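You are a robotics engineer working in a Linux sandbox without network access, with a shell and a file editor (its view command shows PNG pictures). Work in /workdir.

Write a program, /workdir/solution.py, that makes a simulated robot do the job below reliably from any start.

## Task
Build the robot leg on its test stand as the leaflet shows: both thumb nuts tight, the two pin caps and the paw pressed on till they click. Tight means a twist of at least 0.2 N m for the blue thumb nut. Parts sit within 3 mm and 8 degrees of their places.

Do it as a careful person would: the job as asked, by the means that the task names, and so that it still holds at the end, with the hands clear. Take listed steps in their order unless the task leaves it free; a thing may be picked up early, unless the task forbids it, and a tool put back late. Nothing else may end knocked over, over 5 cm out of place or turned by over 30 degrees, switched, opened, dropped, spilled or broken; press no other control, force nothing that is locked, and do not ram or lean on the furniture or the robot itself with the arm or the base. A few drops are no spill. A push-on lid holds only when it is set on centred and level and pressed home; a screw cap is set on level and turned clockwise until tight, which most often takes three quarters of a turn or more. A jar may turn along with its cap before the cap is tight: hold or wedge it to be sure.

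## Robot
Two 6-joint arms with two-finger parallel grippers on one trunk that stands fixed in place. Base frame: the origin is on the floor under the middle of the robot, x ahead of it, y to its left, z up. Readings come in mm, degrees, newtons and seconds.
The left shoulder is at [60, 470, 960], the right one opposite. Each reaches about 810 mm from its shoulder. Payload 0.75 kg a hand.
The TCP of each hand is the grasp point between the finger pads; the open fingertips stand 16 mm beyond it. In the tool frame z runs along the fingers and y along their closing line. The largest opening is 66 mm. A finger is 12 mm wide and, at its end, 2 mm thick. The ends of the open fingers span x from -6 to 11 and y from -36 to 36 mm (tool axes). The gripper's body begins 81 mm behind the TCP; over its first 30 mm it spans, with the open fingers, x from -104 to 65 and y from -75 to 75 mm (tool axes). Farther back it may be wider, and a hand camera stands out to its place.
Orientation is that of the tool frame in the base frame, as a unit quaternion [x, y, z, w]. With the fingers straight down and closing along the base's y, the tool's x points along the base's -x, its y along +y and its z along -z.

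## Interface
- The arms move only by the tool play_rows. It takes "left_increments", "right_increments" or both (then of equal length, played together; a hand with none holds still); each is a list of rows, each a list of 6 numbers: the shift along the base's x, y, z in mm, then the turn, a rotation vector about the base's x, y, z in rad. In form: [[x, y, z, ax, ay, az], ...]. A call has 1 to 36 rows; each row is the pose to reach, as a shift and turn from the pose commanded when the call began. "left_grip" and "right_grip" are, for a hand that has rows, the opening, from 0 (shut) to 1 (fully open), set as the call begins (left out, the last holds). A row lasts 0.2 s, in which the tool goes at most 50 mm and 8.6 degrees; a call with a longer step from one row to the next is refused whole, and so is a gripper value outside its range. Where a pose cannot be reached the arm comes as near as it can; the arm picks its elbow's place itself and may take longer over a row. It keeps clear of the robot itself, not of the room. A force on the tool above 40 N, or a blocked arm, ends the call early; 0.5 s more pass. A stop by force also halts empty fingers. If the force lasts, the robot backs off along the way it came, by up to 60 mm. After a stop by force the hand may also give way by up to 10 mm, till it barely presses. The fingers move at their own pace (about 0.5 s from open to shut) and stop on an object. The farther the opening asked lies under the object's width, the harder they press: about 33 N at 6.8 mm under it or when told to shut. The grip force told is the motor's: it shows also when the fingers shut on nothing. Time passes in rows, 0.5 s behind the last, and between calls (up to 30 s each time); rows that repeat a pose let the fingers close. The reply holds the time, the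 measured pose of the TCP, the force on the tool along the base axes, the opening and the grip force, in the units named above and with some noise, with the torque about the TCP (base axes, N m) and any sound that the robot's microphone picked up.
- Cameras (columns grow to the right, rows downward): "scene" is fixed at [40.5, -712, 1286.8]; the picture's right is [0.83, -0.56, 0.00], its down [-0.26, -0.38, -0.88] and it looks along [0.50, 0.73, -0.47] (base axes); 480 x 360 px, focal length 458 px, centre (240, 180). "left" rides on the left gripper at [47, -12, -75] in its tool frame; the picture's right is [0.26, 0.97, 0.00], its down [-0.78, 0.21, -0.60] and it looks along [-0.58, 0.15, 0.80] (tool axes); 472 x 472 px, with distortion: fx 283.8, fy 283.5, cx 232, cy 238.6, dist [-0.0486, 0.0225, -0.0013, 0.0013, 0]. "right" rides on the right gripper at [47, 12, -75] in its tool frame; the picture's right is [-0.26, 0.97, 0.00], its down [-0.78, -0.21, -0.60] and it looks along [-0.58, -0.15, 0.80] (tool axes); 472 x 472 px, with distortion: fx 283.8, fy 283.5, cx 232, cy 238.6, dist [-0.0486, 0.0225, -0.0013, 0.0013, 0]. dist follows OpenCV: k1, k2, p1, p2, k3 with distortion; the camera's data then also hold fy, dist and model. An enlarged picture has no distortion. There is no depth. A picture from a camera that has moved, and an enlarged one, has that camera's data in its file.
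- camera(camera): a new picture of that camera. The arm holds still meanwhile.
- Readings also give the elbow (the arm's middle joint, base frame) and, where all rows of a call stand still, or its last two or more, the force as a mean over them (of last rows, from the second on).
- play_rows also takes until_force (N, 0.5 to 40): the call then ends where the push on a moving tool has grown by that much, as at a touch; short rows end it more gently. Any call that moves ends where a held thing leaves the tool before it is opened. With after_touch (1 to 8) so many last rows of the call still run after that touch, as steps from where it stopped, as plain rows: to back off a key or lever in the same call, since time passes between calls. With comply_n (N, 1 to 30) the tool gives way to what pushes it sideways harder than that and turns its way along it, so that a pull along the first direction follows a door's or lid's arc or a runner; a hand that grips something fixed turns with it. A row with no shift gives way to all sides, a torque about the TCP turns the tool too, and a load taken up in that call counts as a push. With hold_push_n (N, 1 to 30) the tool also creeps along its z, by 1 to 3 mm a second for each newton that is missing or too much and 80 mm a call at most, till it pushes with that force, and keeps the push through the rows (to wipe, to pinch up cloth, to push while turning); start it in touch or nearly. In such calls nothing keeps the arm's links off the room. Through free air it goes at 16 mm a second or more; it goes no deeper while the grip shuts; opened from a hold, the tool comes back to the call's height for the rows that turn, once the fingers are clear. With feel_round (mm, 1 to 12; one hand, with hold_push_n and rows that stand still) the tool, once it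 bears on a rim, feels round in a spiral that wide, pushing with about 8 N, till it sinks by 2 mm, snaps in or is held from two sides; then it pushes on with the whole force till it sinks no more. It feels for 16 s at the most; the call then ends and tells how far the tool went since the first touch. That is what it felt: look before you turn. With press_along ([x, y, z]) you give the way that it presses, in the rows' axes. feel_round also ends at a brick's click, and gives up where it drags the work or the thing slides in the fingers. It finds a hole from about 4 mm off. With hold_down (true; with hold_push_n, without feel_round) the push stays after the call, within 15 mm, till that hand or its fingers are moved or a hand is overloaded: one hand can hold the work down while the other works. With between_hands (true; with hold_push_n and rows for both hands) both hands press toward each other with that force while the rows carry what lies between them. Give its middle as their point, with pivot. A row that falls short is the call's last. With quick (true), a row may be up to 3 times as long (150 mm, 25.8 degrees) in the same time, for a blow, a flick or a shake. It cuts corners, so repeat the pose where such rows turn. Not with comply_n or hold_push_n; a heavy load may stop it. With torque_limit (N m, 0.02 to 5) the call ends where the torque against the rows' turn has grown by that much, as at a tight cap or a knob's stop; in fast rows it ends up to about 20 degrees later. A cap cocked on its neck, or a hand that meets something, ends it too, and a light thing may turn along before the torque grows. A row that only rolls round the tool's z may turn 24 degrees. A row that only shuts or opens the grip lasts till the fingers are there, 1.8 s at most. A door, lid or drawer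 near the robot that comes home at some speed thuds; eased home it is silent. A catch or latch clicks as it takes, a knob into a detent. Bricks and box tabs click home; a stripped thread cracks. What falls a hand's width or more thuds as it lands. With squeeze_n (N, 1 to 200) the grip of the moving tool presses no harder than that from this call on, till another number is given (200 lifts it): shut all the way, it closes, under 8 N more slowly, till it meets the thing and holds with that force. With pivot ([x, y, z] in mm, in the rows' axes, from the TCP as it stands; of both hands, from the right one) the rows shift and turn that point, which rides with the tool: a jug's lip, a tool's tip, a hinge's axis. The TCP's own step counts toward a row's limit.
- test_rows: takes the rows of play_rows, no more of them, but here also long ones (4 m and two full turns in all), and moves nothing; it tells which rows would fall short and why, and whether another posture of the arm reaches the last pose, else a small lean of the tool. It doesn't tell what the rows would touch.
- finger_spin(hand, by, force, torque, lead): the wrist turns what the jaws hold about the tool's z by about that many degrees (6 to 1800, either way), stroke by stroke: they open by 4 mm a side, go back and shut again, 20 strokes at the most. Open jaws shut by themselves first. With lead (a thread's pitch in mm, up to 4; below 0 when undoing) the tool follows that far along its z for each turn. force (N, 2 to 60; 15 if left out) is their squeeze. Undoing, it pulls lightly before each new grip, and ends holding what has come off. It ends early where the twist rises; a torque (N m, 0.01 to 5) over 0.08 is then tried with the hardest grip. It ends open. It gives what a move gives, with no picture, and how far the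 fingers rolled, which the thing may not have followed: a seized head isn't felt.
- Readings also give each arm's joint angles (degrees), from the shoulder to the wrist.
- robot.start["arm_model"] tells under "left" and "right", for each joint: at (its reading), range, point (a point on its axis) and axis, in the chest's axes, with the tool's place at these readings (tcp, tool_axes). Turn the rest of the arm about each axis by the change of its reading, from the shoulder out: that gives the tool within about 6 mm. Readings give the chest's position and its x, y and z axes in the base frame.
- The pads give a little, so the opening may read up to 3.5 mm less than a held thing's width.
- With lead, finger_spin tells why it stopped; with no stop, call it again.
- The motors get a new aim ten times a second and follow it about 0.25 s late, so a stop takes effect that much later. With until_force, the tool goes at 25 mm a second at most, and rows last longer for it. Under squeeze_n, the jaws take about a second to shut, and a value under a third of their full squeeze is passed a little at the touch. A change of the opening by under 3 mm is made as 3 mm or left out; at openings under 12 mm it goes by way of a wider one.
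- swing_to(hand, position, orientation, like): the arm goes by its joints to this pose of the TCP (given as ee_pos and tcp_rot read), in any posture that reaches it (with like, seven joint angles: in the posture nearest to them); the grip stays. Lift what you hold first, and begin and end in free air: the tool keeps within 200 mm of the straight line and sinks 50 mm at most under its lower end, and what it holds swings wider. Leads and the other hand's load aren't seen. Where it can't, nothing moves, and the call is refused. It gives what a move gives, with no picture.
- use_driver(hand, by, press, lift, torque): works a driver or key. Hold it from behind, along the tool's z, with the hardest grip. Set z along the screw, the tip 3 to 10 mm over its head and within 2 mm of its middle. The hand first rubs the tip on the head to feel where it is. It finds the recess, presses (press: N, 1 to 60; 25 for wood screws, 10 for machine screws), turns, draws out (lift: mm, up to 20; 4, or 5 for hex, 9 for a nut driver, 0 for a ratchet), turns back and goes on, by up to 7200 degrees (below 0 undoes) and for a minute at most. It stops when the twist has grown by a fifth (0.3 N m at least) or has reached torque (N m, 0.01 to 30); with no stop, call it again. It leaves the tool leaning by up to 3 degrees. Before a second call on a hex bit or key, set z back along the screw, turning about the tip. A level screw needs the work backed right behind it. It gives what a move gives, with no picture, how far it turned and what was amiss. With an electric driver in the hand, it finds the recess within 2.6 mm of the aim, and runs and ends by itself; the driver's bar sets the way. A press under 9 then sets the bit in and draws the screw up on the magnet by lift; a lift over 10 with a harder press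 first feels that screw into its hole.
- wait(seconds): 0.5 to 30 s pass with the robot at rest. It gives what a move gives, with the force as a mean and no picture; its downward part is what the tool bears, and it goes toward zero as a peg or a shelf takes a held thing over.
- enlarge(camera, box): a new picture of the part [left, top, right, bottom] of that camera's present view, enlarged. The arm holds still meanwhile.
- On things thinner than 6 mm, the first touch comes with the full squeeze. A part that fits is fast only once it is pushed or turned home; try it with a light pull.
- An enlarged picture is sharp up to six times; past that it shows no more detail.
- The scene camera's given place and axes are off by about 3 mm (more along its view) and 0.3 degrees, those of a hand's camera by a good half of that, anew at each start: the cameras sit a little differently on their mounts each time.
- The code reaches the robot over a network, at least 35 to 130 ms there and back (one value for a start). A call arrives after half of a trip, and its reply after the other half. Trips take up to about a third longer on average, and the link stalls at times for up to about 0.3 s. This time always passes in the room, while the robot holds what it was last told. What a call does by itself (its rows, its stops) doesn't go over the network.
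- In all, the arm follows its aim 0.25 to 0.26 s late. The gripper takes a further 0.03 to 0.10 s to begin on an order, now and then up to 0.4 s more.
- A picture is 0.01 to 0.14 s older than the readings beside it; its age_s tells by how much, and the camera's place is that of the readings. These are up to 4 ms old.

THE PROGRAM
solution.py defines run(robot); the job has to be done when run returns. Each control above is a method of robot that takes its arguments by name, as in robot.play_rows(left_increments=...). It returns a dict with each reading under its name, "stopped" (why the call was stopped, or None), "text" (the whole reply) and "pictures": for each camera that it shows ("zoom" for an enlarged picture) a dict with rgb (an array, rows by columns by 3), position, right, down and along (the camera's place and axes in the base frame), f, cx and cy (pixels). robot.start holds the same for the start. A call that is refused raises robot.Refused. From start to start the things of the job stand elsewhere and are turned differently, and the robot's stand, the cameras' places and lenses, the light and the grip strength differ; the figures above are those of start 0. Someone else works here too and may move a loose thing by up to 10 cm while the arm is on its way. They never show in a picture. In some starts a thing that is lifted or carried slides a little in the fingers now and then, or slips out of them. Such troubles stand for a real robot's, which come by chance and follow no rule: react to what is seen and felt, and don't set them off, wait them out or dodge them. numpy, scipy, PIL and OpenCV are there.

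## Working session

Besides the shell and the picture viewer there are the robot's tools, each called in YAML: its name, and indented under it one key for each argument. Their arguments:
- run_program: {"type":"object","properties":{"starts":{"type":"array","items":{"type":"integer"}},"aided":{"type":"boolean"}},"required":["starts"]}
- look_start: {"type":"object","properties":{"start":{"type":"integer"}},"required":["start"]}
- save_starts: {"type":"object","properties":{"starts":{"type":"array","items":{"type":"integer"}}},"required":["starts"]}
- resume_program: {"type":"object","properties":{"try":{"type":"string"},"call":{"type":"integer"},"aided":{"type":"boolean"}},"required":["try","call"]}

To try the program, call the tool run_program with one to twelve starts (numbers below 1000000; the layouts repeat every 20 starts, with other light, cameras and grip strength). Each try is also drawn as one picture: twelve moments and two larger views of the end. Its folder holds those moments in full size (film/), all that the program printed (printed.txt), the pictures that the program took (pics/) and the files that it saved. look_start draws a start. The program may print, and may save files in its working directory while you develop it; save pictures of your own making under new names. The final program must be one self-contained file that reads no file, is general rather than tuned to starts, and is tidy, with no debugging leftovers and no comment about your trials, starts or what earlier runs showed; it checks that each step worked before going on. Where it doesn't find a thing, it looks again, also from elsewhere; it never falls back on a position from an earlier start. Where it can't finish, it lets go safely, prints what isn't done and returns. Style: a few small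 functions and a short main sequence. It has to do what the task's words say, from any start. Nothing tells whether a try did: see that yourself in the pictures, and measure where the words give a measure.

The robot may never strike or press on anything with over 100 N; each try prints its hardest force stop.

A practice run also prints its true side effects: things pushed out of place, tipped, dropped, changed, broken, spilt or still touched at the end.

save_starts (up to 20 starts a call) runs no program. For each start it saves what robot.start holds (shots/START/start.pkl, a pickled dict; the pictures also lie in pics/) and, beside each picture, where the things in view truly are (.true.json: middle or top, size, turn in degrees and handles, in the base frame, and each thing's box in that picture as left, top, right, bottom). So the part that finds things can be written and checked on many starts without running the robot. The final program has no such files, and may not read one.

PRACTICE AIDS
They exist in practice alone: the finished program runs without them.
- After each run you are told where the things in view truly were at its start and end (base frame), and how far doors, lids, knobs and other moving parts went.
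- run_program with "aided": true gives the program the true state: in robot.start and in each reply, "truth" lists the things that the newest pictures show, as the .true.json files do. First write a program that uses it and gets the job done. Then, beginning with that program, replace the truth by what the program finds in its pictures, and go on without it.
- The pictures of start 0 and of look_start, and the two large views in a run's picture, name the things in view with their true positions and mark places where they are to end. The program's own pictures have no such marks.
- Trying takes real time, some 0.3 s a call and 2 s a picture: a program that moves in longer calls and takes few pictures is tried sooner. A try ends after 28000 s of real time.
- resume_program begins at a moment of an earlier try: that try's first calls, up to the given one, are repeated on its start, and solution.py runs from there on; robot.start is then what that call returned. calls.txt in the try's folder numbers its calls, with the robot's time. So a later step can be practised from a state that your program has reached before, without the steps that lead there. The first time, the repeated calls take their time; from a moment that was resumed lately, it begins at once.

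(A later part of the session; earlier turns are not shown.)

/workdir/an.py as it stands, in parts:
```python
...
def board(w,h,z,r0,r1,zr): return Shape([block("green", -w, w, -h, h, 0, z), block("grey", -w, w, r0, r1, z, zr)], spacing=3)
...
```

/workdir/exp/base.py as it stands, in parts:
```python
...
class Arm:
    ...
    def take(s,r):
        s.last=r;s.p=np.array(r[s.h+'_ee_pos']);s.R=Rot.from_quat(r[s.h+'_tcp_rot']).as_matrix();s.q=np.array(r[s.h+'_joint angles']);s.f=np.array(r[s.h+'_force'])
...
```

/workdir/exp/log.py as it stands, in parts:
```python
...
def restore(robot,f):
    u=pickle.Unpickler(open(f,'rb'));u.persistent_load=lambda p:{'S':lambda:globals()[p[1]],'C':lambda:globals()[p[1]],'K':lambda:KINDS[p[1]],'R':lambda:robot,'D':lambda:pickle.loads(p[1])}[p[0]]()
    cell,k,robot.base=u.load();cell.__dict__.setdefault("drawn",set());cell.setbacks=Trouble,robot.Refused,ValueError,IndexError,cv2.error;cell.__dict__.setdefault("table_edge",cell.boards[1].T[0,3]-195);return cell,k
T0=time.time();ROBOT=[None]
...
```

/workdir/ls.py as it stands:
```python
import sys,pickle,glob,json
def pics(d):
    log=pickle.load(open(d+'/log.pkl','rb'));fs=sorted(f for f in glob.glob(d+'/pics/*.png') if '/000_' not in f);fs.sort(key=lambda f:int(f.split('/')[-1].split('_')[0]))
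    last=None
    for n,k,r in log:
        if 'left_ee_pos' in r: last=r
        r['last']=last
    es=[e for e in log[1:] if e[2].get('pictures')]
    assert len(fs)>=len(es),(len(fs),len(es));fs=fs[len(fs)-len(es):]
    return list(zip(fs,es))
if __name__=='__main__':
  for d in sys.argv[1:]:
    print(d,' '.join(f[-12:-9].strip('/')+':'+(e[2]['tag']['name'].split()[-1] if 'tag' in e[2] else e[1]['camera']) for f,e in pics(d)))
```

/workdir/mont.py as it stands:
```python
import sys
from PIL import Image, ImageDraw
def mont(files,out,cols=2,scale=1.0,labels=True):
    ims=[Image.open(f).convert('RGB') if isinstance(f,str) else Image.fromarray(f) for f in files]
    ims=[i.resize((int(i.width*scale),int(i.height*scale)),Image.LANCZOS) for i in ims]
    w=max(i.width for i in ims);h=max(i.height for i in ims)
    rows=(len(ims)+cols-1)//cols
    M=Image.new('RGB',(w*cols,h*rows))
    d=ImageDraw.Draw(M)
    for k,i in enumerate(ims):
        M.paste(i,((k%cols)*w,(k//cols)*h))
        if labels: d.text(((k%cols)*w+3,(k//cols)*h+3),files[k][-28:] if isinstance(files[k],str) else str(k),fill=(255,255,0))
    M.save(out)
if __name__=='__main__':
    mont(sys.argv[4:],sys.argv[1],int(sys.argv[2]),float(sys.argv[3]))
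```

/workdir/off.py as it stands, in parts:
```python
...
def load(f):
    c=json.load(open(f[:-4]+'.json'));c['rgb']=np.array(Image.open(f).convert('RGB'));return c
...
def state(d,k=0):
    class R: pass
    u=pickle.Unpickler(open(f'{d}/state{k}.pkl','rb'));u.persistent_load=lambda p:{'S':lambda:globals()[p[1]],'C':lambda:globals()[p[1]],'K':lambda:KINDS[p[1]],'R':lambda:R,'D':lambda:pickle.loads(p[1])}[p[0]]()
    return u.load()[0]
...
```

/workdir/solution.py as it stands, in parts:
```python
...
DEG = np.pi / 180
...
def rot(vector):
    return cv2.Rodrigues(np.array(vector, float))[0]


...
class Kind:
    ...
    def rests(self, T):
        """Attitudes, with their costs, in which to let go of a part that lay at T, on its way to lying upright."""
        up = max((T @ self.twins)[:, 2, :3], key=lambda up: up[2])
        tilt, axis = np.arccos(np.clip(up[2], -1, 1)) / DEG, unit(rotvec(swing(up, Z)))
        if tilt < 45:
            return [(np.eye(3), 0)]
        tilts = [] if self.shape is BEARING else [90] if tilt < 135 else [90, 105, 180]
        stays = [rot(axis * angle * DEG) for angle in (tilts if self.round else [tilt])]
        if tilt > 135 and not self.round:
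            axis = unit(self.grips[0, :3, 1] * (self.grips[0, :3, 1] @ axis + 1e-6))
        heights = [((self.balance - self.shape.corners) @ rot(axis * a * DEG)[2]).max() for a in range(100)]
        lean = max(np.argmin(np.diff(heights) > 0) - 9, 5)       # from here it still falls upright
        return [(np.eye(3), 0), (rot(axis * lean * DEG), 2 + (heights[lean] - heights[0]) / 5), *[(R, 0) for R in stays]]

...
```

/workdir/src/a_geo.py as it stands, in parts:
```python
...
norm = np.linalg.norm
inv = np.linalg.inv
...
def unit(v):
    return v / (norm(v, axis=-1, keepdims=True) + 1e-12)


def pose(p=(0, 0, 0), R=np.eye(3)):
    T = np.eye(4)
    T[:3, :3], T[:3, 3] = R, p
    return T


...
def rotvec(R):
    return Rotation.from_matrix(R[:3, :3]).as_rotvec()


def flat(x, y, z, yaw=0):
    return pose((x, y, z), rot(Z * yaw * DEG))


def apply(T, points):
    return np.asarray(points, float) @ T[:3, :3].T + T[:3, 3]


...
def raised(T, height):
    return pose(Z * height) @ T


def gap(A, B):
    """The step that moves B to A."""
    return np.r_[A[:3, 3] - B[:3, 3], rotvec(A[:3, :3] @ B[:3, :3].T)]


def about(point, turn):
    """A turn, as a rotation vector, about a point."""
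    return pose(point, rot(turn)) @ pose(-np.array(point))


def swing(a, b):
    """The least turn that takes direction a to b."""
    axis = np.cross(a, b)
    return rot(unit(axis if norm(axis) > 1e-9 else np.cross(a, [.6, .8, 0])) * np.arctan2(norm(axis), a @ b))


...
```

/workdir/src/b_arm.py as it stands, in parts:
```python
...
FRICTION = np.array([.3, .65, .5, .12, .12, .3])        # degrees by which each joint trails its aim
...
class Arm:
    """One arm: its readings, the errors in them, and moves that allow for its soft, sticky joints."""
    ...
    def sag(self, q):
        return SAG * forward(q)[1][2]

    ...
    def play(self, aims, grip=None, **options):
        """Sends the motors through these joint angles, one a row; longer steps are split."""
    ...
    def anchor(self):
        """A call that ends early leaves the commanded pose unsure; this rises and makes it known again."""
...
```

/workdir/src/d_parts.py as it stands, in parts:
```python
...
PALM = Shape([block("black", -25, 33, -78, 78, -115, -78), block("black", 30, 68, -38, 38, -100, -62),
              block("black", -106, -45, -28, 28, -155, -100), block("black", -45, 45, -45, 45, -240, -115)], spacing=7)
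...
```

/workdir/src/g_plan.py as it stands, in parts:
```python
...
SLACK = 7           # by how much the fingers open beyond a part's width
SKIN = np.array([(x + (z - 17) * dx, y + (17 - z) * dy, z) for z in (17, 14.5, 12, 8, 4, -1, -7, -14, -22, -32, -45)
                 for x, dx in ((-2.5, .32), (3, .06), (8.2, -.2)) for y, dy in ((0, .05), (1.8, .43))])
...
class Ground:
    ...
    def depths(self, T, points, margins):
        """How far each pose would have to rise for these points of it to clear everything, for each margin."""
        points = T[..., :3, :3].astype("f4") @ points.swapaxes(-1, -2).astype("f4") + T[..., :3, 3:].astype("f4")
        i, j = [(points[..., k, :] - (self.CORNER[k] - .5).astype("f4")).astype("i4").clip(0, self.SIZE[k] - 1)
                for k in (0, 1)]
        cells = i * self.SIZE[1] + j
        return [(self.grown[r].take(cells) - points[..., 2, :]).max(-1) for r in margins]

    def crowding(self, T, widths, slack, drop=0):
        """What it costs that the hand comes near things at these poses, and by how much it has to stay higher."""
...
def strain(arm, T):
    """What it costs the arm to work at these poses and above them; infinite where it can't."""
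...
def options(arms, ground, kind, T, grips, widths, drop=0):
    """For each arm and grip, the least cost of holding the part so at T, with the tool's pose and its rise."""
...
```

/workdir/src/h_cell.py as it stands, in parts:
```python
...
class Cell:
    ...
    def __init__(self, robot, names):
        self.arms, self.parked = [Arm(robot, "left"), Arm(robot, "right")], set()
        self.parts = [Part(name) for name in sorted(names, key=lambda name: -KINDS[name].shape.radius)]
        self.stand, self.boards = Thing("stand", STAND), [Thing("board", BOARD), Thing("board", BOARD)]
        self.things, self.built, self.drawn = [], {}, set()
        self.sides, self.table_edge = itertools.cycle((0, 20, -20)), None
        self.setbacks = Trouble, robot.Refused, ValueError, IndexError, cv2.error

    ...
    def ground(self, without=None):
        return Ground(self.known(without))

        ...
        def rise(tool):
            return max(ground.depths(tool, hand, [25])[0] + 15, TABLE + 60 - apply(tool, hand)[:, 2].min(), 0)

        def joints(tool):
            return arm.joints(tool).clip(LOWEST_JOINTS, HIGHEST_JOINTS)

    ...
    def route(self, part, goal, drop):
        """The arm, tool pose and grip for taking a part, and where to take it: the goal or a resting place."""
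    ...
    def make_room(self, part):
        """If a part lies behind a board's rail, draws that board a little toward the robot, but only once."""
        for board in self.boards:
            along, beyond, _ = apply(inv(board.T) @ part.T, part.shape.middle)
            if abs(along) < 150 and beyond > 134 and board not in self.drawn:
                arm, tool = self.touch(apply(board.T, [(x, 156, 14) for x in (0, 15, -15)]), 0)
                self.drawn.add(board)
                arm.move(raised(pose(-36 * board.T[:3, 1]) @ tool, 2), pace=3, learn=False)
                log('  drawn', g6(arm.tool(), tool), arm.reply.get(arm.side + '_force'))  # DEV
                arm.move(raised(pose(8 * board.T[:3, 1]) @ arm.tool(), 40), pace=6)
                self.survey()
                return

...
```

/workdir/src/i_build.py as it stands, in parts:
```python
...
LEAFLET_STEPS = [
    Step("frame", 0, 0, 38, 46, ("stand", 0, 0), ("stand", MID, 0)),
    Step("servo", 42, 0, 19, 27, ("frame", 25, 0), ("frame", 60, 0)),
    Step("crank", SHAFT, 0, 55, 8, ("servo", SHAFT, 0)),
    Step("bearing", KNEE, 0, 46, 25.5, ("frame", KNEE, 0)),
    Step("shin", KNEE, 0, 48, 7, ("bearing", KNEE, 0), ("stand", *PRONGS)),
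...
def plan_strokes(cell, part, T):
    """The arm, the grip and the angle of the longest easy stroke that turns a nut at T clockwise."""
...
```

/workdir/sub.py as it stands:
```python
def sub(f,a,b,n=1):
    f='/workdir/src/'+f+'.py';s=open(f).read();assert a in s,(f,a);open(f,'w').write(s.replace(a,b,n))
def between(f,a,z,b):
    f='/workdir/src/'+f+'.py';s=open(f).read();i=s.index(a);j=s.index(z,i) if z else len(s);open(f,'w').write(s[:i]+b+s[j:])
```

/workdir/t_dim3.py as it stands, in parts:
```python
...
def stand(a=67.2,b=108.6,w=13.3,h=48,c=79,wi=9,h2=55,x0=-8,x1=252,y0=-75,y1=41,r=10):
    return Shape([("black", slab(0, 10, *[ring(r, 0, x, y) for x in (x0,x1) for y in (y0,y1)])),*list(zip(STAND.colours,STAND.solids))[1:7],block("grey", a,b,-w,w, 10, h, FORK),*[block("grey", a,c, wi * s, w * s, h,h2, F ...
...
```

```bash
cd /workdir; cat > e.py <<'E'
from sub import *
f='g_plan'
sub(f,"stays = [rot(axis * angle * DEG) for angle in","stays = [(rot(axis * angle * DEG), 0) for angle in")
sub(f,"*[(R, 0) for R in stays]]","*stays]")
E
python e.py; python final.py; cp solution.py final_055.py; timeout 300 python t28.py 2 "[1,2,3,7,14]"
```

```text
unused [('run', 1742), ('_', 646)]
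undefined set()
1753 lines; >120: 0 max 120
('bearing', (90,)) {1: 1, 0: 1} 3.4 [(22, 15, 67), (22, 20, 0)]
('cap', (0,)) {0: 1} 0.1 [(16, 40, 0)]
('cap', (180,)) {1: 1} 6.9 [(16, 50, 105), (16, 30, 0)]
('crank', (90, -150)) {1: 1, 2: 1} 2.5 [(6.0, 50, 0), (19.0, 0, 0)]
('paw', (0,)) {0: 1} 0.2 [(32, 40, 0)]
('paw', (180,)) {5: 1} 19.2 [(32, 40, 105), (32, 30, 105), (32, 30, 105), (32, 30, 105), (32, 30, 105)]
('servo', (90, 90)) {2: 1, 1: 1} 3.7 [(39.5, 20, 90), (39.5, 40, 0), (19.8, 0, 0)]
[(0, 14, 5)]
```

run_program:
  starts: [158,159,160,161,162,163]

```text
start 158: the program ran to its end; ended at 2996 s after 1153 calls; force stops 0; side effects: none; picture: runs/055_start158/film.png
truly, at the start (base frame, mm): leg test stand middle [519.0, 81.0, 782.0], turned -16.0 degrees; dark thigh frame middle [402.0, 378.0, 776.0], turned -98.0 degrees; purple knee servo middle [372.0, -146.0, 773.0], turned 41.0 degrees; orange crank middle [433.0, -236.0, 761.0], turned 1.0 degrees; small knee bearing middle [479.0, -170.0, 754.0], turned 17.0 degrees; small knee bearing middle [564.0, -130.0, 754.0], turned 87.0 degrees; pale shin middle [589.0, 349.0, 765.0], turned -58.0 degrees; orange link rod middle [459.0, 369.0, 762.0], turned -98.0 degrees; aluminium spacer middle [511.0, -117.0, 761.0], turned -108.0 degrees; aluminium spacer middle [348.0, -52.0, 750.0], turned -59.0 degrees; white thigh cover middle [514.0, 362.0, 762.0], turned -98.0 degrees; white pin cap middle [374.0, -196.0, 756.0], turned -167.0 degrees; white pin cap middle [467.0, -343.0, 756.0], turned 173.0 degrees; blue thumb nut middle [611.0, -168.0, 758.0], turned 161.0 degrees; blue thumb nut middle [639.0, -254.0, 758.0], turned -130.0 degrees; black rubber paw middle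 [392.0, -318.0, 760.0], turned -29.0 degrees
truly, at the end (base frame, mm): leg test stand middle [519.0, 82.0, 782.0], turned -16.0 degrees; dark thigh frame middle [487.0, 109.0, 795.0], turned -16.0 degrees; purple knee servo middle [446.0, 120.0, 781.0], turned -15.0 degrees; orange crank middle [455.0, 129.0, 805.0], turned -19.0 degrees; pale shin middle [594.0, 57.0, 802.0], turned -17.0 degrees; orange link rod middle [508.0, 130.0, 806.0], turned 165.0 degrees; aluminium spacer middle [406.0, 131.0, 796.0], turned 4.0 degrees; aluminium spacer middle [509.0, 103.0, 796.0], turned -80.0 degrees; white thigh cover middle [486.0, 109.0, 809.0], turned -16.0 degrees; white pin cap middle [453.0, 145.0, 815.0], turned 80.0 degrees; white pin cap middle [563.0, 115.0, 815.0], turned 75.0 degrees; blue thumb nut middle [509.0, 102.0, 819.0], turned -154.0 degrees; blue thumb nut middle [406.0, 132.0, 819.0], turned -94.0 degrees; black rubber paw middle [622.0, 3.0, 812.0], turned -149.0 degrees; leg frame board middle [502.0, 363.0, 753.0], turned -98.0 degrees

start 159: the program ran to its end; ended at 3066 s after 1162 calls; force stops 0; side effects: none; picture: runs/055_start159/film.png
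truly, at the start (base frame, mm): leg test stand middle [439.0, 69.0, 782.0], turned -167.0 degrees; dark thigh frame middle [353.0, 346.0, 776.0], turned -90.0 degrees; purple knee servo middle [409.0, -79.0, 765.0], turned 89.0 degrees; orange crank middle [369.0, -272.0, 761.0], turned -76.0 degrees; small knee bearing middle [294.0, -146.0, 743.0], turned -46.0 degrees; small knee bearing middle [509.0, -183.0, 754.0], turned 91.0 degrees; pale shin middle [543.0, 343.0, 765.0], turned -50.0 degrees; orange link rod middle [411.0, 345.0, 762.0], turned -90.0 degrees; aluminium spacer middle [423.0, -310.0, 761.0], turned 59.0 degrees; aluminium spacer middle [497.0, -125.0, 761.0], turned -108.0 degrees; white thigh cover middle [467.0, 346.0, 762.0], turned -90.0 degrees; white pin cap middle [460.0, -183.0, 756.0], turned 119.0 degrees; white pin cap middle [573.0, -377.0, 748.0], turned -2.0 degrees; blue thumb nut middle [630.0, -191.0, 747.0], turned -44.0 degrees; blue thumb nut middle [624.0, -259.0, 747.0], turned 163.0 degrees; black rubber paw middle [342.0, -347.0, 760.0], turned -71.0 degrees
truly, at the end (base frame, mm): leg test stand middle [440.0, 69.0, 782.0], turned -167.0 degrees; dark thigh frame middle [481.0, 62.0, 795.0], turned -167.0 degrees; purple knee servo middle [521.0, 71.0, 781.0], turned -166.0 degrees; pale shin middle [361.0, 56.0, 802.0], turned -167.0 degrees; orange link rod middle [473.0, 33.0, 806.0], turned -167.0 degrees; aluminium spacer middle [563.0, 81.0, 796.0], turned -105.0 degrees; white thigh cover middle [481.0, 62.0, 809.0], turned -167.0 degrees; white pin cap middle [528.0, 47.0, 815.0], turned -156.0 degrees; white pin cap middle [417.0, 21.0, 815.0], turned -154.0 degrees; blue thumb nut middle [563.0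, 81.0, 819.0], turned -83.0 degrees; blue thumb nut middle [458.0, 56.0, 819.0], turned 58.0 degrees; black rubber paw middle [310.0, 88.0, 812.0], turned 125.0 degrees; leg frame board middle [455.0, 345.0, 753.0], turned -90.0 degrees

start 160: the program ran to its end; ended at 3449 s after 1260 calls; force stops 0; side effects: none; picture: runs/055_start160/film.png
truly, at the start (base frame, mm): leg test stand middle [461.0, 93.0, 782.0], turned 134.0 degrees; dark thigh frame middle [396.0, 402.0, 776.0], turned -91.0 degrees; purple knee servo middle [420.0, -99.0, 773.0], turned 33.0 degrees; orange crank middle [543.0, -198.0, 761.0], turned -101.0 degrees; small knee bearing middle [411.0, -228.0, 754.0], turned -95.0 degrees; small knee bearing middle [556.0, -109.0, 754.0], turned 81.0 degrees; pale shin middle [586.0, 397.0, 765.0], turned -51.0 degrees; orange link rod middle [454.0, 401.0, 762.0], turned -91.0 degrees; aluminium spacer middle [495.0, -124.0, 761.0], turned 29.0 degrees; aluminium spacer middle [344.0, -158.0, 747.0], turned 90.0 degrees; white thigh cover middle [510.0, 401.0, 762.0], turned -91.0 degrees; white pin cap middle [487.0, -261.0, 756.0], turned -2.0 degrees; white pin cap middle [403.0, -312.0, 756.0], turned 71.0 degrees; blue thumb nut middle [658.0, -57.0, 747.0], turned -80.0 degrees; blue thumb nut middle [662.0, -259.0, 747.0], turned 18.0 degrees; black rubber paw middle [450.0, -329.0, 756.0], turned -151.0 degrees
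truly, at the end (base frame, mm): leg test stand middle [460.0, 93.0, 782.0], turned 134.0 degrees; dark thigh frame middle [475.0, 54.0, 795.0], turned 134.0 degrees; purple knee servo middle [504.0, 25.0, 781.0], turned 134.0 degrees; pale shin middle [407.0, 154.0, 802.0], turned 135.0 degrees; orange link rod middle [447.0, 47.0, 806.0], turned 135.0 degrees; aluminium spacer middle [533.0, -5.0, 796.0], turned 79.0 degrees; white thigh cover middle [475.0, 54.0, 809.0], turned 134.0 degrees; white pin cap middle [487.0, 6.0, 815.0], turned -149.0 degrees; white pin cap middle [406.0, 88.0, 815.0], turned -71.0 degrees; blue thumb nut middle [458.0, 71.0, 819.0], turned -112.0 degrees; blue thumb nut middle [533.0, -6.0, 819.0], turned 35.0 degrees; black rubber paw middle [408.0, 214.0, 812.0], turned -101.0 degrees; leg frame board middle [498.0, 400.0, 753.0], turned -91.0 degrees
Trying again: the cap is no longer where it was.
Trying again: no way to grip the nut as it lay.

start 161: the program ran to its end; ended at 2495 s after 972 calls; force stops 0; side effects: none; picture: runs/055_start161/film.png
truly, at the start (base frame, mm): leg test stand middle [477.0, 41.0, 782.0], turned -1.0 degrees; dark thigh frame middle [348.0, 420.0, 776.0], turned -94.0 degrees; purple knee servo middle [385.0, -98.0, 773.0], turned -143.0 degrees; orange crank middle [475.0, -144.0, 761.0], turned -58.0 degrees; small knee bearing middle [491.0, -213.0, 754.0], turned 115.0 degrees; small knee bearing middle [304.0, -62.0, 743.0], turned 165.0 degrees; pale shin middle [537.0, 403.0, 765.0], turned -54.0 degrees; orange link rod middle [406.0, 415.0, 762.0], turned -94.0 degrees; aluminium spacer middle [318.0, -249.0, 761.0], turned -108.0 degrees; aluminium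 spacer middle [470.0, -96.0, 761.0], turned 89.0 degrees; white thigh cover middle [462.0, 412.0, 762.0], turned -94.0 degrees; white pin cap middle [357.0, -172.0, 756.0], turned 108.0 degrees; white pin cap middle [319.0, -285.0, 756.0], turned -19.0 degrees; blue thumb nut middle [562.0, -189.0, 758.0], turned -102.0 degrees; black rubber paw middle [495.0, -290.0, 760.0], turned 139.0 degrees; leg fittings board middle [455.0, -195.0, 753.0], turned -90.0 degrees
truly, at the end (base frame, mm): leg test stand middle [477.0, 42.0, 782.0], turned -1.0 degrees; dark thigh frame middle [439.0, 60.0, 795.0], turned -1.0 degrees; purple knee servo middle [398.0, 60.0, 781.0], turned -1.0 degrees; orange crank middle [403.0, 71.0, 805.0], turned -2.0 degrees; small knee bearing middle [522.0, 58.0, 800.0], turned 148.0 degrees; pale shin middle [556.0, 36.0, 802.0], turned -2.0 degrees; orange link rod middle [454.0, 85.0, 806.0], turned 180.0 degrees; aluminium spacer middle [355.0, 61.0, 796.0], turned 114.0 degrees; white thigh cover middle [439.0, 60.0, 809.0], turned -1.0 degrees; white pin cap middle [511.0, 84.0, 815.0], turned -89.0 degrees; white pin cap middle [397.0, 85.0, 815.0], turned -133.0 degrees; blue thumb nut middle [355.0, 62.0, 819.0], turned -164.0 degrees; blue thumb nut middle [462.0, 59.0, 819.0], turned -60.0 degrees; black rubber paw middle [597.0, -8.0, 812.0], turned -99.0 degrees; leg frame board middle [450.0, 412.0, 753.0], turned -94.0 degrees

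start 162: the program ran to its end; ended at 2303 s after 943 calls; force stops 0; side effects: none; picture: runs/055_start162/film.png
truly, at the start (base frame, mm): leg test stand middle [469.0, 106.0, 782.0], turned -42.0 degrees; dark thigh frame middle [406.0, 434.0, 776.0], turned -97.0 degrees; purple knee servo middle [375.0, -156.0, 773.0], turned 159.0 degrees; orange crank middle [478.0, -230.0, 761.0], turned -8.0 degrees; small knee bearing middle [557.0, -130.0, 754.0], turned 56.0 degrees; small knee bearing middle [470.0, -72.0, 754.0], turned -118.0 degrees; pale shin middle [594.0, 409.0, 765.0], turned -57.0 degrees; orange link rod middle [464.0, 427.0, 762.0], turned -97.0 degrees; aluminium spacer middle [351.0, -201.0, 750.0], turned -53.0 degrees; aluminium spacer middle [376.0, -238.0, 761.0], turned 100.0 degrees; white thigh cover middle [519.0, 421.0, 762.0], turned -97.0 degrees; white pin cap middle [504.0, -163.0, 756.0], turned 49.0 degrees; blue thumb nut middle [571.0, -258.0, 758.0], turned -85.0 degrees; black rubber paw middle [422.0, -327.0, 756.0], turned -143.0 degrees; leg fittings board middle [505.0, -195.0, 753.0], turned -90.0 degrees; leg frame board middle [507.0, 422.0, 753.0], turned -97.0 degrees
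truly, at the end (base frame, mm): leg test stand middle [469.0, 106.0, 782.0], turned -42.0 degrees; dark thigh frame middle [452.0, 145.0, 795.0], turned -42.0 degrees; purple knee servo middle [421.0, 172.0, 781.0], turned -42.0 degrees; orange crank middle [432.0, 177.0, 805.0], turned -42.0 degrees; pale shin middle [525.0, 50.0, 802.0], turned -43.0 degrees; orange link rod middle [480.0, 154.0, 806.0], turned 139.0 degrees; aluminium spacer middle [389.0, 200.0, 796.0], turned 87.0 degrees; white thigh cover middle [451.0, 145.0, 809.0], turned -42.0 degrees; white pin cap middle [437.0, 192.0, 815.0], turned -5.0 degrees; white pin cap middle [523.0, 115.0, 815.0], turned -133.0 degrees; blue thumb nut middle [660.0, -115.0, 747.0], turned -135.0 degrees; blue thumb nut middle [557.0, -260.0, 758.0], turned -86.0 degrees; black rubber paw middle [420.0, -327.0, 757.0], turned -144.0 degrees; leg frame board middle [507.0, 422.0, 753.0], turned -97.0 degrees
Trying again: no way to grip the nut as it lay.
Trying again: no way to grip the nut as it lay.
Trying again: no way to grip the nut as it lay.
Trying again: no way to grip the nut as it lay.
Trying again: no way to grip the nut as it lay.
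Trying again: no way to grip the nut as it lay.
Trying again: no way to grip the nut as it lay.
Trying again: no way to grip the nut as it lay.
Giving up: the nut could not be fitted. Not fitted: nut, nut, paw.

start 163: the program ran to its end; ended at 2872 s after 1101 calls; force stops 0; side effects: none; picture: runs/055_start163/film.png
truly, at the start (base frame, mm): leg test stand middle [471.0, 170.0, 782.0], turned -172.0 degrees; dark thigh frame middle [399.0, 452.0, 776.0], turned -98.0 degrees; purple knee servo middle [530.0, -200.0, 773.0], turned 37.0 degrees; orange crank middle [397.0, 26.0, 750.0], turned 58.0 degrees; small knee bearing middle [360.0, -189.0, 750.0], turned 119.0 degrees; small knee bearing middle [367.0, -146.0, 754.0], turned 7.0 degrees; pale shin middle [587.0, 423.0, 765.0], turned -58.0 degrees; orange link rod middle [457.0, 443.0, 762.0], turned -98.0 degrees; aluminium spacer middle [485.0, -67.0, 761.0], turned -133.0 degrees; aluminium spacer middle [419.0, -126.0, 761.0], turned -116.0 degrees; white thigh cover middle [512.0, 436.0, 762.0], turned -98.0 degrees; white pin cap middle [372.0, -81.0, 756.0], turned -44.0 degrees; white pin cap middle [552.0, -251.0, 756.0], turned 32.0 degrees; blue thumb nut middle [622.0, -84.0, 758.0], turned 91.0 degrees; blue thumb nut middle [610.0, -249.0, 758.0], turned -4.0 degrees; black rubber paw middle [370.0, -250.0, 760.0], turned 135.0 degrees
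truly, at the end (base frame, mm): leg test stand middle [472.0, 171.0, 782.0], turned -172.0 degrees; dark thigh frame middle [512.0, 159.0, 795.0], turned -172.0 degrees; purple knee servo middle [553.0, 164.0, 781.0], turned -172.0 degrees; orange crank middle [549.0, 152.0, 805.0], turned -175.0 degrees; small knee bearing middle [429.0, 148.0, 800.0], turned -26.0 degrees; pale shin middle [392.0, 165.0, 802.0], turned -173.0 degrees; orange link rod middle [500.0, 131.0, 806.0], turned 7.0 degrees; aluminium spacer middle [489.0, 156.0, 796.0], turned 134.0 degrees; aluminium spacer middle [595.0, 170.0, 796.0], turned -100.0 degrees; white thigh cover middle [512.0, 159.0, 809.0], turned -172.0 degrees; white pin cap middle [557.0, 139.0, 815.0], turned 22.0 degrees; white pin cap middle [444.0, 124.0, 815.0], turned 37.0 degrees; blue thumb nut middle [489.0, 156.0, 819.0], turned 177.0 degrees; blue thumb nut middle [595.0, 170.0, 819.0], turned 14.0 degrees; black rubber paw middle [345.0, 203.0, 812.0], turned 16.0 degrees; leg frame board middle [500.0, 437.0, 753.0], turned -98.0 degrees
```

```bash
cd /workdir; grep -h -B3 -A1 "drawn" runs/03[5-9]*/out.txt runs/04*/out.txt | cut -c1-140 | head -40; cat > t33.py <<'E'
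from off import *
c=state('runs/039_start122',0);c.drawn=set(c.boards);c.table_edge=250
print([(p.name,apply(p.T,p.shape.middle).round()) for p in c.parts if p.T is not None and p.name=='nut'],c.boards[1].T[:3,3])
c=state('runs/039_start122',12);c.drawn=set(c.boards);c.table_edge=250
print([(p.name,apply(p.T,p.shape.middle).round()) for p in c.parts if p.T is not None and p.name=='nut'],c.boards[1].T[:3,3])
p=max([p for p in c.parts if p.name=='nut'],key=lambda p:p.T[0,3]);B=c.boards[1].T.copy();k=p.kind
for xy in (660,-115),(658,-57),(675,-115),(690,-115),(660,-80):
  p.T=flat(*xy,740);out=[]
  for d in range(0,45,5):
    c.boards[1].T=pose(-d*B[:3,1])@B;take,tools,_=options(c.arms,c.ground(p),k,p.T,k.grips,k.spans,1.5);i=take.argmin()
    out.append((d,round(take.min().item(),1),round(np.arccos(-tools.reshape(-1,4,4)[i][2,2])/DEG)))
  print(xy,out)
E
python t33.py
```

```text
STATE 12 call 855 t 603 cpu 3
route nut [inf inf] [0.  1.6] [  0.    0.    1.  386.3 207.9 812. ]
  touch right 30 [-0.1  0.2  3.2  0.  -0.1  0.2]
  drawn [-27.2  -6.4   9.8   0.4  -1.2  -0.5] [11.1, 3.5, 0.2]
agreed [ 9  7 10]
--
STATE 12 call 812 t 1482 cpu 425
route nut inf [inf inf inf inf] 4 [0.  1.6] [0. 0. 1.] [386.  207.7 819.4]
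  touch right 30 [ 0.2 -0.1  4.4 -0.1  0.1 -0.1]
  drawn [-28.1  -6.2   8.5   0.3  -1.1  -0.5] [12.1, 3.0, 0.0]
agreed [ 9  8 10]
[('nut', array([ 573., -249.,  759.])), ('nut', array([ 660., -105.,  748.]))] [ 506.59 -186.61  740.  ]
[('nut', array([ 573., -249.,  759.])), ('nut', array([ 660., -105.,  748.]))] [ 506.59 -186.61  740.  ]
(660, -115) [(0, inf, 180), (5, inf, 180), (10, inf, 180), (15, 1.5, 40), (20, 0.8, 40), (25, 0.7, 40), (30, 0.6, 40), (35, 0.6, 40), (40, 0.6, 40)]
(658, -57) [(0, 3.7, 50), (5, 3.7, 50), (10, 3.9, 50), (15, 4.0, 50), (20, 4.0, 50), (25, 3.9, 50), (30, 3.9, 50), (35, inf, 180), (40, inf, 180)]
(675, -115) [(0, 2.2, 40), (5, 1.4, 40), (10, 1.2, 40), (15, 1.2, 40), (20, 1.1, 40), (25, 1.1, 40), (30, 1.1, 40), (35, 1.1, 40), (40, 1.1, 40)]
(690, -115) [(0, 4.9, 50), (5, inf, 180), (10, inf, 180), (15, inf, 180), (20, inf, 180), (25, inf, 180), (30, inf, 180), (35, inf, 180), (40, inf, 180)]
(660, -80) [(0, inf, 180), (5, inf, 180), (10, inf, 180), (15, inf, 180), (20, 2.3, 40), (25, 1.8, 40), (30, 1.6, 40), (35, 1.5, 40), (40, 1.3, 40)]
```

View /workdir/runs/055_start162/film.png

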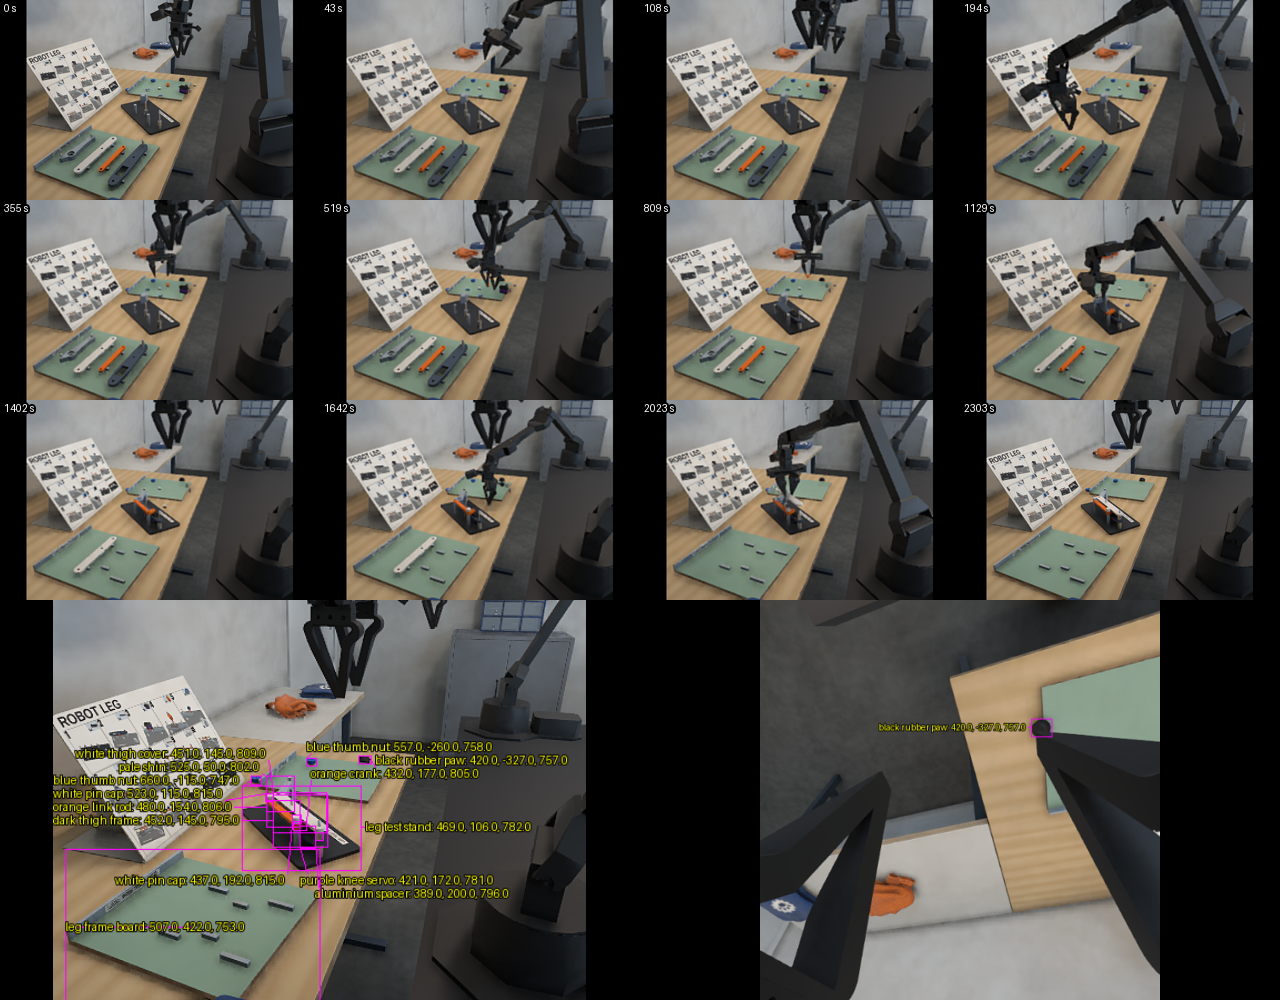

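```bash
cd /workdir; cat > e.py <<'E'
from sub import *
f='h_cell'
sub(f,'self.things, self.built, self.drawn = [], {}, set()','self.things, self.built, self.homes = [], {}, {}')
sub(f,'''draws that board a little toward the robot, but only once."""''','''draws that board toward the robot, by some 3 cm in all at the most."""''')
sub(f,'''            if abs(along) < 150 and beyond > 134 and board not in self.drawn:''','''            drawn = norm(gap(board.T, self.homes.setdefault(board, board.T))[:3])
            if abs(along) < 150 and beyond > 134 and drawn < 26:''')
sub(f,'''                self.drawn.add(board)
''','')
sub(f,'pose(-36 * board.T[:3, 1])','pose((drawn / 2.5 - 36) * board.T[:3, 1])')
E
python e.py; sed -i 's/cell.__dict__.setdefault("drawn",set())/cell.__dict__.setdefault("homes",{})/' exp/log.py; sed -i 's/c.drawn=set(c.boards)/c.make_room=lambda p:None/' t28.py t21.py
cat > t34.py <<'E'
from off import *
import collections
L=collections.defaultdict(list)
for d in sorted(glob.glob('runs/03[1-9]*')+glob.glob('runs/04*')):
    if not glob.glob(d+'/state0.pkl'): continue
    try: c=state(d,0)
    except Exception as e: print(d,'bad');continue
    L[int(d.split('start')[1])%20].append((d[5:],c.stand.T[:2,3].round().tolist(),round(np.arctan2(c.stand.T[1,0],c.stand.T[0,0])/DEG),sum(p.T is None for p in c.parts)))
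for k in sorted(L): print(k,*L[k])
E
python t34.py
```

```text
runs/041_start140 bad
runs/041_start143 bad
0 ('032_start80', [536.0, -9.0], 134, 1) ('042_start140', [535.0, -9.0], 134, 0)
1 ('031_start61', [356.0, 63.0], -1, 0) ('039_start101', [356.0, 63.0], -1, 0)
2 ('032_start82', [386.0, 208.0], -41, 1) ('034_start82', [386.0, 208.0], -41, 0) ('035_start82', [386.0, 208.0], -41, 1) ('039_start122', [386.0, 208.0], -41, 0)
3 ('032_start83', [601.0, 171.0], -173, 0) ('034_start83', [601.0, 170.0], -173, 1) ('042_start143', [602.0, 170.0], -173, 0)
4 ('032_start84', [478.0, 187.0], -86, 1) ('034_start84', [478.0, 187.0], -86, 0) ('046_start144', [478.0, 187.0], -86, 0)
5 ('037_start105', [529.0, 224.0], -89, 0) ('039_start125', [528.0, 224.0], -89, 1)
6 ('037_start106', [566.0, 72.0], 171, 0)
7 ('031_start67', [396.0, 234.0], -85, 0)
8 ('032_start88', [547.0, 87.0], -165, 3)
9 ('035_start89', [315.0, 38.0], -1, 2) ('037_start109', [315.0, 38.0], -1, 1) ('039_start129', [315.0, 37.0], -1, 0) ('046_start149', [315.0, 38.0], -1, 0)
10 ('031_start70', [286.0, 120.0], -19, 0)
11 ('032_start91', [483.0, 281.0], -81, 0) ('046_start151', [483.0, 281.0], -81, 1)
12 ('035_start92', [348.0, 134.0], -22, 0) ('037_start112', [348.0, 134.0], -22, 0) ('048_start152', [348.0, 134.0], -22, 0)
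13 ('034_start93', [290.0, -7.0], -90, 0) ('035_start93', [665.0, 45.0], -168, 0) ('037_start113', [664.0, 45.0], -168, 0) ('039_start133', [664.0, 45.0], -168, 0)
14 ('034_start94', [532.0, 178.0], -89, 0) ('035_start94', [532.0, 178.0], -89, 0)
15 ('031_start75', [502.0, 224.0], -90, 0)
16 ('037_start116', [579.0, 77.0], -169, 0)
17 ('035_start97', [368.0, 187.0], -3, 1)
18 ('031_start78', [408.0, 132.0], -15, 0)
19 ('034_start99', [565.0, 82.0], -167, 1) ('039_start119', [564.0, 83.0], -167, 0)
```

```bash
cd /workdir; cat > t35.py <<'E'
from off import *
import multiprocessing as mp
cv2.setNumThreads(1)
S='042_start140 039_start101 039_start122 042_start143 046_start144 037_start105 037_start106 031_start67 032_start88 039_start129 031_start70 032_start91 048_start152 039_start133 035_start94 031_start75 037_start116 035_start97 031_start78 039_start119'.split()
E=np.array([[a.errors for a in state('runs/'+d,0).arms] for d in S])
def one(a):
    L,seed=a;c=state('runs/'+S[L],0);rng=np.random.default_rng(seed*100+L);c.__dict__.setdefault('table_edge',c.boards[1].T[0,3]-205);out=[];draws=[14,8,5]
    for i,arm in enumerate(c.arms): arm.errors=E[rng.integers(20),i].copy()
    def room(p):
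        b=c.boards[1];along,beyond,_=apply(inv(b.T)@p.T,p.shape.middle)
        if abs(along)<150 and beyond>134 and draws:
            shift=pose(-draws.pop(0)*b.T[:3,1]);out.append('draw')
            for q in c.parts:
                if q.T is not None and q.place is None and (abs(apply(inv(b.T)@q.T,q.shape.middle)[:2])<(125,134)).all(): q.T=shift@q.T
            b.T=shift@b.T
    c.make_room=room
    for s in LEAFLET_STEPS:
        ps=[p for p in c.parts if p.name==s.name and p.place is None and p.T is not None];goal=c.stand.T@s.place
        if not ps: p=[p for p in c.parts if p.name==s.name and p.place is None][0];p.T=goal;p.place=s.place;continue
        p=ps[rng.integers(len(ps))];p.last=p.T;ok=False
        for n in range(7):
            try: arm,tool,gi,T=c.route(p,goal,6)
            except Trouble: continue
            cost=options([arm],c.ground(p),p.kind,p.T,p.kind.grips[gi:gi+1],p.kind.spans[gi:gi+1],6)[0].min()
            if cost>3.5: out.append((p.name,'take',round(cost.item(),1)))
            if T is goal:
                cost=options([arm],c.ground(p),p.kind,T,p.kind.grips[gi:gi+1],p.kind.spans[gi:gi+1],6)[0].min();ok=True
                if cost>3.5: out.append((p.name,'leave',round(cost.item(),1)))
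                break
            tilt=np.arccos(np.clip(T[2,2],-1,1))/DEG
            if 8<tilt<82 or 98<tilt<110: m=apply(T,p.shape.middle);T=about(m,unit(rotvec(swing(T[:3,2],Z)))*(tilt if tilt<90 else tilt-90)*DEG)@T;T=raised(T,c.ground(p).depths(T,p.shape.probes,[1])[0])
            p.T=p.last=T
        if not ok: out.append((p.name,'FAIL',apply(p.T,p.shape.middle).round().tolist()))
        p.T=goal;p.place=s.place
        if s.name=='nut':
            try: plan_strokes(c,p,goal)
            except Trouble: out.append('NOTWIST')
    return L,seed,out
if __name__=='__main__':
    print(E[:,:,6:9].std(0),E[:,:,6:9].mean(0))
    with mp.Pool(2) as P:
        for r in P.imap(one,[(L,s) for L in range(20) for s in range(int(sys.argv[1]))]):
            if r[2]: print(*r,flush=True)
E
timeout 570 python t35.py 3
```

```text
[[3.76 1.58 0.86]
 [3.76 1.58 0.83]] [[-1.03  0.04  1.02]
 [ 1.03 -0.04  0.96]]
0 0 [('nut', 'take', 4.1)]
0 1 [('nut', 'take', 4.1)]
0 2 [('nut', 'take', 4.1)]
2 0 ['draw']
2 1 ['draw']
2 2 ['draw']
10 0 [('bearing', 'take', inf)]
```

```bash
cd /workdir; cat > t36.py <<'E'
from off import *
c=state('runs/042_start140',0)
ns=[p for p in c.parts if p.name=='nut'];print([apply(p.T,p.shape.middle).round() for p in ns])
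for p in ns:
  k=p.kind;arm=c.arms[1];e0=arm.errors.copy();B=c.boards[1].T.copy()
  for draw in 0,14,22,27:
    c.boards[1].T=pose(-draw*B[:3,1])@B;out=[]
    for d in range(-15,31,5):
        arm.errors=e0.copy();arm.errors[6:8]-=d*unit(p.T[:2,3]-arm.shoulder[:2,3])
        take,tools,_=options(c.arms,c.ground(p),k,p.T,k.grips,k.spans,1.5);i=take.argmin();out.append((d,round(take.min().item(),1)))
    print(draw,out)
  arm.errors=e0;c.boards[1].T=B
E
python t36.py
```

```text
[array([659., -60., 748.]), array([ 662., -263.,  748.])]
0 [(-15, 2.1), (-10, inf), (-5, inf), (0, inf), (5, inf), (10, inf), (15, inf), (20, inf), (25, inf), (30, inf)]
14 [(-15, 2.0), (-10, 2.5), (-5, inf), (0, inf), (5, inf), (10, inf), (15, inf), (20, inf), (25, inf), (30, inf)]
22 [(-15, 2.0), (-10, 2.5), (-5, inf), (0, inf), (5, inf), (10, inf), (15, inf), (20, inf), (25, inf), (30, inf)]
27 [(-15, 2.0), (-10, 2.5), (-5, inf), (0, inf), (5, inf), (10, inf), (15, inf), (20, inf), (25, inf), (30, inf)]
0 [(-15, 0.2), (-10, 0.2), (-5, 0.3), (0, 0.4), (5, 0.6), (10, 0.9), (15, 0.9), (20, 0.9), (25, 1.0), (30, 1.1)]
14 [(-15, 0.1), (-10, 0.1), (-5, 0.1), (0, 0.2), (5, 0.2), (10, 0.2), (15, 0.2), (20, 0.2), (25, 0.3), (30, 0.3)]
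22 [(-15, 0.1), (-10, 0.1), (-5, 0.1), (0, 0.1), (5, 0.2), (10, 0.2), (15, 0.2), (20, 0.2), (25, 0.2), (30, 0.3)]
27 [(-15, 0.1), (-10, 0.1), (-5, 0.1), (0, 0.1), (5, 0.2), (10, 0.2), (15, 0.2), (20, 0.2), (25, 0.2), (30, 0.3)]
```

```bash
cd /workdir; cat > t36.py <<'E'
from off import *
c=state('runs/042_start140',0)
for p in c.parts:
    if p.name not in('nut','paw'): p.T=None
p=[p for p in c.parts if p.name=='nut'][0];print(apply(p.T,p.shape.middle),c.boards[1].T[:3,3],apply(inv(c.boards[1].T),p.T[:3,3]),[t.T[:3,3] for t in c.things if t.name=='leaflet'])
k=p.kind;arm=c.arms[1];e0=arm.errors.copy();B=c.boards[1].T.copy()
for draw in 0,14,22,27:
    c.boards[1].T=pose(-draw*B[:3,1])@B;out=[];g=c.ground(p)
    for d in range(-15,31,5):
        arm.errors=e0.copy();arm.errors[6:8]-=d*unit(p.T[:2,3]-arm.shoulder[:2,3])
        take,tools,_=options(c.arms,g,k,p.T,k.grips,k.spans,1.5);i=take.argmin();out.append((d,round(take.min().item(),1),round(np.arccos(-tools.reshape(-1,4,4)[i][2,2])/DEG)))
    print(draw,out)
arm.errors=e0;c.boards[1].T=B;g=c.ground(p)
tools=(p.T@k.twins[:,None]@k.grips).reshape(-1,4,4);tilt=np.round(np.arccos(-tools[:,2,2])/DEG)
for t in 30,40,50,60:
    T=tools[tilt==t];s=strain(arm,T);f=np.isfinite(s)
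    if f.any(): cr,rise=g.crowding(T[f],np.full(f.sum(),25.8),SLACK,99);print(t,f.sum(),s.min().round(1),np.sort(rise)[:5],np.sort(g.depths(T[f],PALM.probes,[10])[0])[:3]);j=rise.argmin();print('   best',s[f][j],T[f][j][:3,2],T[f][j][:3,0],arm.joints(T[f][j]))
    else: print(t,'none')
print(np.unique(np.round(np.arccos(-k.grips[:,2,2])/DEG),return_counts=True))
E
python t36.py
```

```text
[659.07 -60.23 747.89] [ 505.14 -198.18  740.  ] [-138.61  153.33    0.44] [array([682.5,  98. , 740. ])]
0 [(-15, 1.4, 40), (-10, 3.2, 50), (-5, 3.3, 50), (0, 3.5, 50), (5, inf, 180), (10, inf, 180), (15, inf, 180), (20, inf, 180), (25, inf, 180), (30, inf, 180)]
14 [(-15, 1.4, 40), (-10, 2.2, 40), (-5, 3.9, 50), (0, 3.9, 50), (5, inf, 180), (10, inf, 180), (15, inf, 180), (20, inf, 180), (25, inf, 180), (30, inf, 180)]
22 [(-15, 1.4, 40), (-10, 2.2, 40), (-5, 3.9, 50), (0, 3.9, 50), (5, inf, 180), (10, inf, 180), (15, inf, 180), (20, inf, 180), (25, inf, 180), (30, inf, 180)]
27 [(-15, 1.4, 40), (-10, 2.3, 40), (-5, 3.9, 50), (0, 3.9, 50), (5, inf, 180), (10, inf, 180), (15, inf, 180), (20, inf, 180), (25, inf, 180), (30, inf, 180)]
30 none
40 none
50 17 1.8 [0.   2.24 2.58 3.52 4.49] [-4.26 -4.26 -2.97]
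   best 3.100653598948802 [ 0.53  0.55 -0.64] [-0.45 -0.46 -0.77] [ 29.57  66.99  47.74  41.66  21.04 -49.64]
60 17 3.1 [16.02 17.02 17.77 18.52 20.35] [13.02 14.02 14.77]
   best 4.970022578625106 [ 0.6   0.62 -0.5 ] [-0.35 -0.36 -0.87] [  28.96   65.66   57.17  102.15   15.18 -110.16]
(array([  0.,  10.,  20.,  30.,  40.,  50.,  60.,  70.,  80.,  90., 100., 110., 120., 130., 140., 150., 160., 170., 180.]), array([24, 47, 46, 45, 45, 45, 46, 45, 42, 42, 42, 45, 46, 45, 45, 45, 46, 47, 24]))
```

```bash
cd /workdir; python - <<'E'
import pickle,glob
s=pickle.load(open(glob.glob('shots/*/start.pkl')[0],'rb'))
m=s['arm_model']['right'];print([(j['at'],j['range']) for j in m['joints']] if 'joints' in m else m);print(s['right_joint angles'])
E
cat >> t36.py <<'E'
print()
for d in 5,10,15,20:
    arm.errors=e0.copy();arm.errors[6:8]-=d*unit(p.T[:2,3]-arm.shoulder[:2,3])
    for t in 50,60:
        T=tools[tilt==t];s=strain(arm,T);f=np.isfinite(s)
        if f.any():
            T=T[f];cr,rise=g.crowding(T,np.full(f.sum(),25.8),SLACK,99);j=rise.argmin();P=np.vstack([SKIN+Y*16.4,SKIN*[1,-1,1]-Y*16.4]);W=apply(T[j],P);h=g.grown[1][tuple((W[:,:2]-g.CORNER).round().astype(int).T)]-W[:,2]
            print(d,t,f.sum(),rise[j].round(1),'palm',g.depths(T[j],PALM.probes,[10])[0].round(1),'finger',h.max().round(1),P[h.argmax()],W[h.argmax()],arm.joints(T[j]))
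E
python t36.py | tail -9
```

```text
{'at': [60.11, 13.12, 0.0, 72.8, 0.06, 95.33, 59.79], 'range': [[-175.0, 175.0], [-104.0, 70.0], [0.0, 0.0], [2.0, 178.0], [-175.0, 175.0], [-105.0, 126.0], [-175.0, 175.0]], 'point': [[60.0, -470.0, -48.1], [60.0, -470.0, 0.0], [60.0, -470.0, 0.0], [122.8, -360.7, 278.6], [222.3, -187.7, 292.9], [272.0, -101.2, 300.0], [270.7, -103.2, 195.2]], 'axis': [[0.0, 0.0, 1.0], [-0.867, 0.4984, 0.0], [0.0, 0.0, 0.0], [-0.867, 0.4984, 0.0], [0.4971, 0.8648, 0.071], [-0.867, 0.4983, 0.001], [-0.0119, -0.0186, -0.9998]], 'slides': [False, False, False, False, False, False, False], 'tcp': [269.7, -104.9, 100.3], 'tool_axes': [[-0.9999, -0.0047, 0.0111], [-0.0049, 0.9998, -0.0185], [-0.0111, -0.0185, -0.9998]]}
[60.1, 13.1, 0.0, 72.8, 0.1, 95.3, 59.8]
40 none
50 17 1.8 [0.   2.24 2.58 3.52 4.49] [-4.26 -4.26 -2.97]
   best 3.100653598948802 [ 0.53  0.55 -0.64] [-0.45 -0.46 -0.77] [ 29.57  66.99  47.74  41.66  21.04 -49.64]
60 17 3.1 [16.02 17.02 17.77 18.52 20.35] [13.02 14.02 14.77]
   best 4.970022578625106 [ 0.6   0.62 -0.5 ] [-0.35 -0.36 -0.87] [  28.96   65.66   57.17  102.15   15.18 -110.16]
(array([  0.,  10.,  20.,  30.,  40.,  50.,  60.,  70.,  80.,  90., 100., 110., 120., 130., 140., 150., 160., 170., 180.]), array([24, 47, 46, 45, 45, 45, 46, 45, 42, 42, 42, 45, 46, 45, 45, 45, 46, 47, 24]))

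5 50 2 9.5 palm -0.4 finger 8.5 [ 13.  -17.6  -7. ] [646.91 -88.12 758.2 ] [33.79 66.76 48.95 -6.37 15.47  8.85]
5 60 4 16.0 palm 13.0 finger 3.7 [ 16.   -18.35 -22.  ] [ 646.1  -100.18  763.01] [  29.     66.79   54.72   96.94   15.02 -104.77]
```

```bash
cd /workdir; cat > exp/j2.py <<'E'

def run(robot):
    arm=Arm(robot,'right')
    for j2 in 50,66,68,69,69.5,70,70.7:
        q=np.array([15,j2,16,0,80,0.])
        try: arm.play([q+arm.sag(q)+FRICTION*[0,1,0,0,0,0]]*3)
        except Trouble as e: print(e);arm.anchor()
        print(j2,arm.sag(q)[1].round(1),arm.q.round(1),arm.reply['right_joint angles'][1],arm.reply['right_force'],arm.read[:3,3].round())
E
./mk j2
```

```text
(no output)
```

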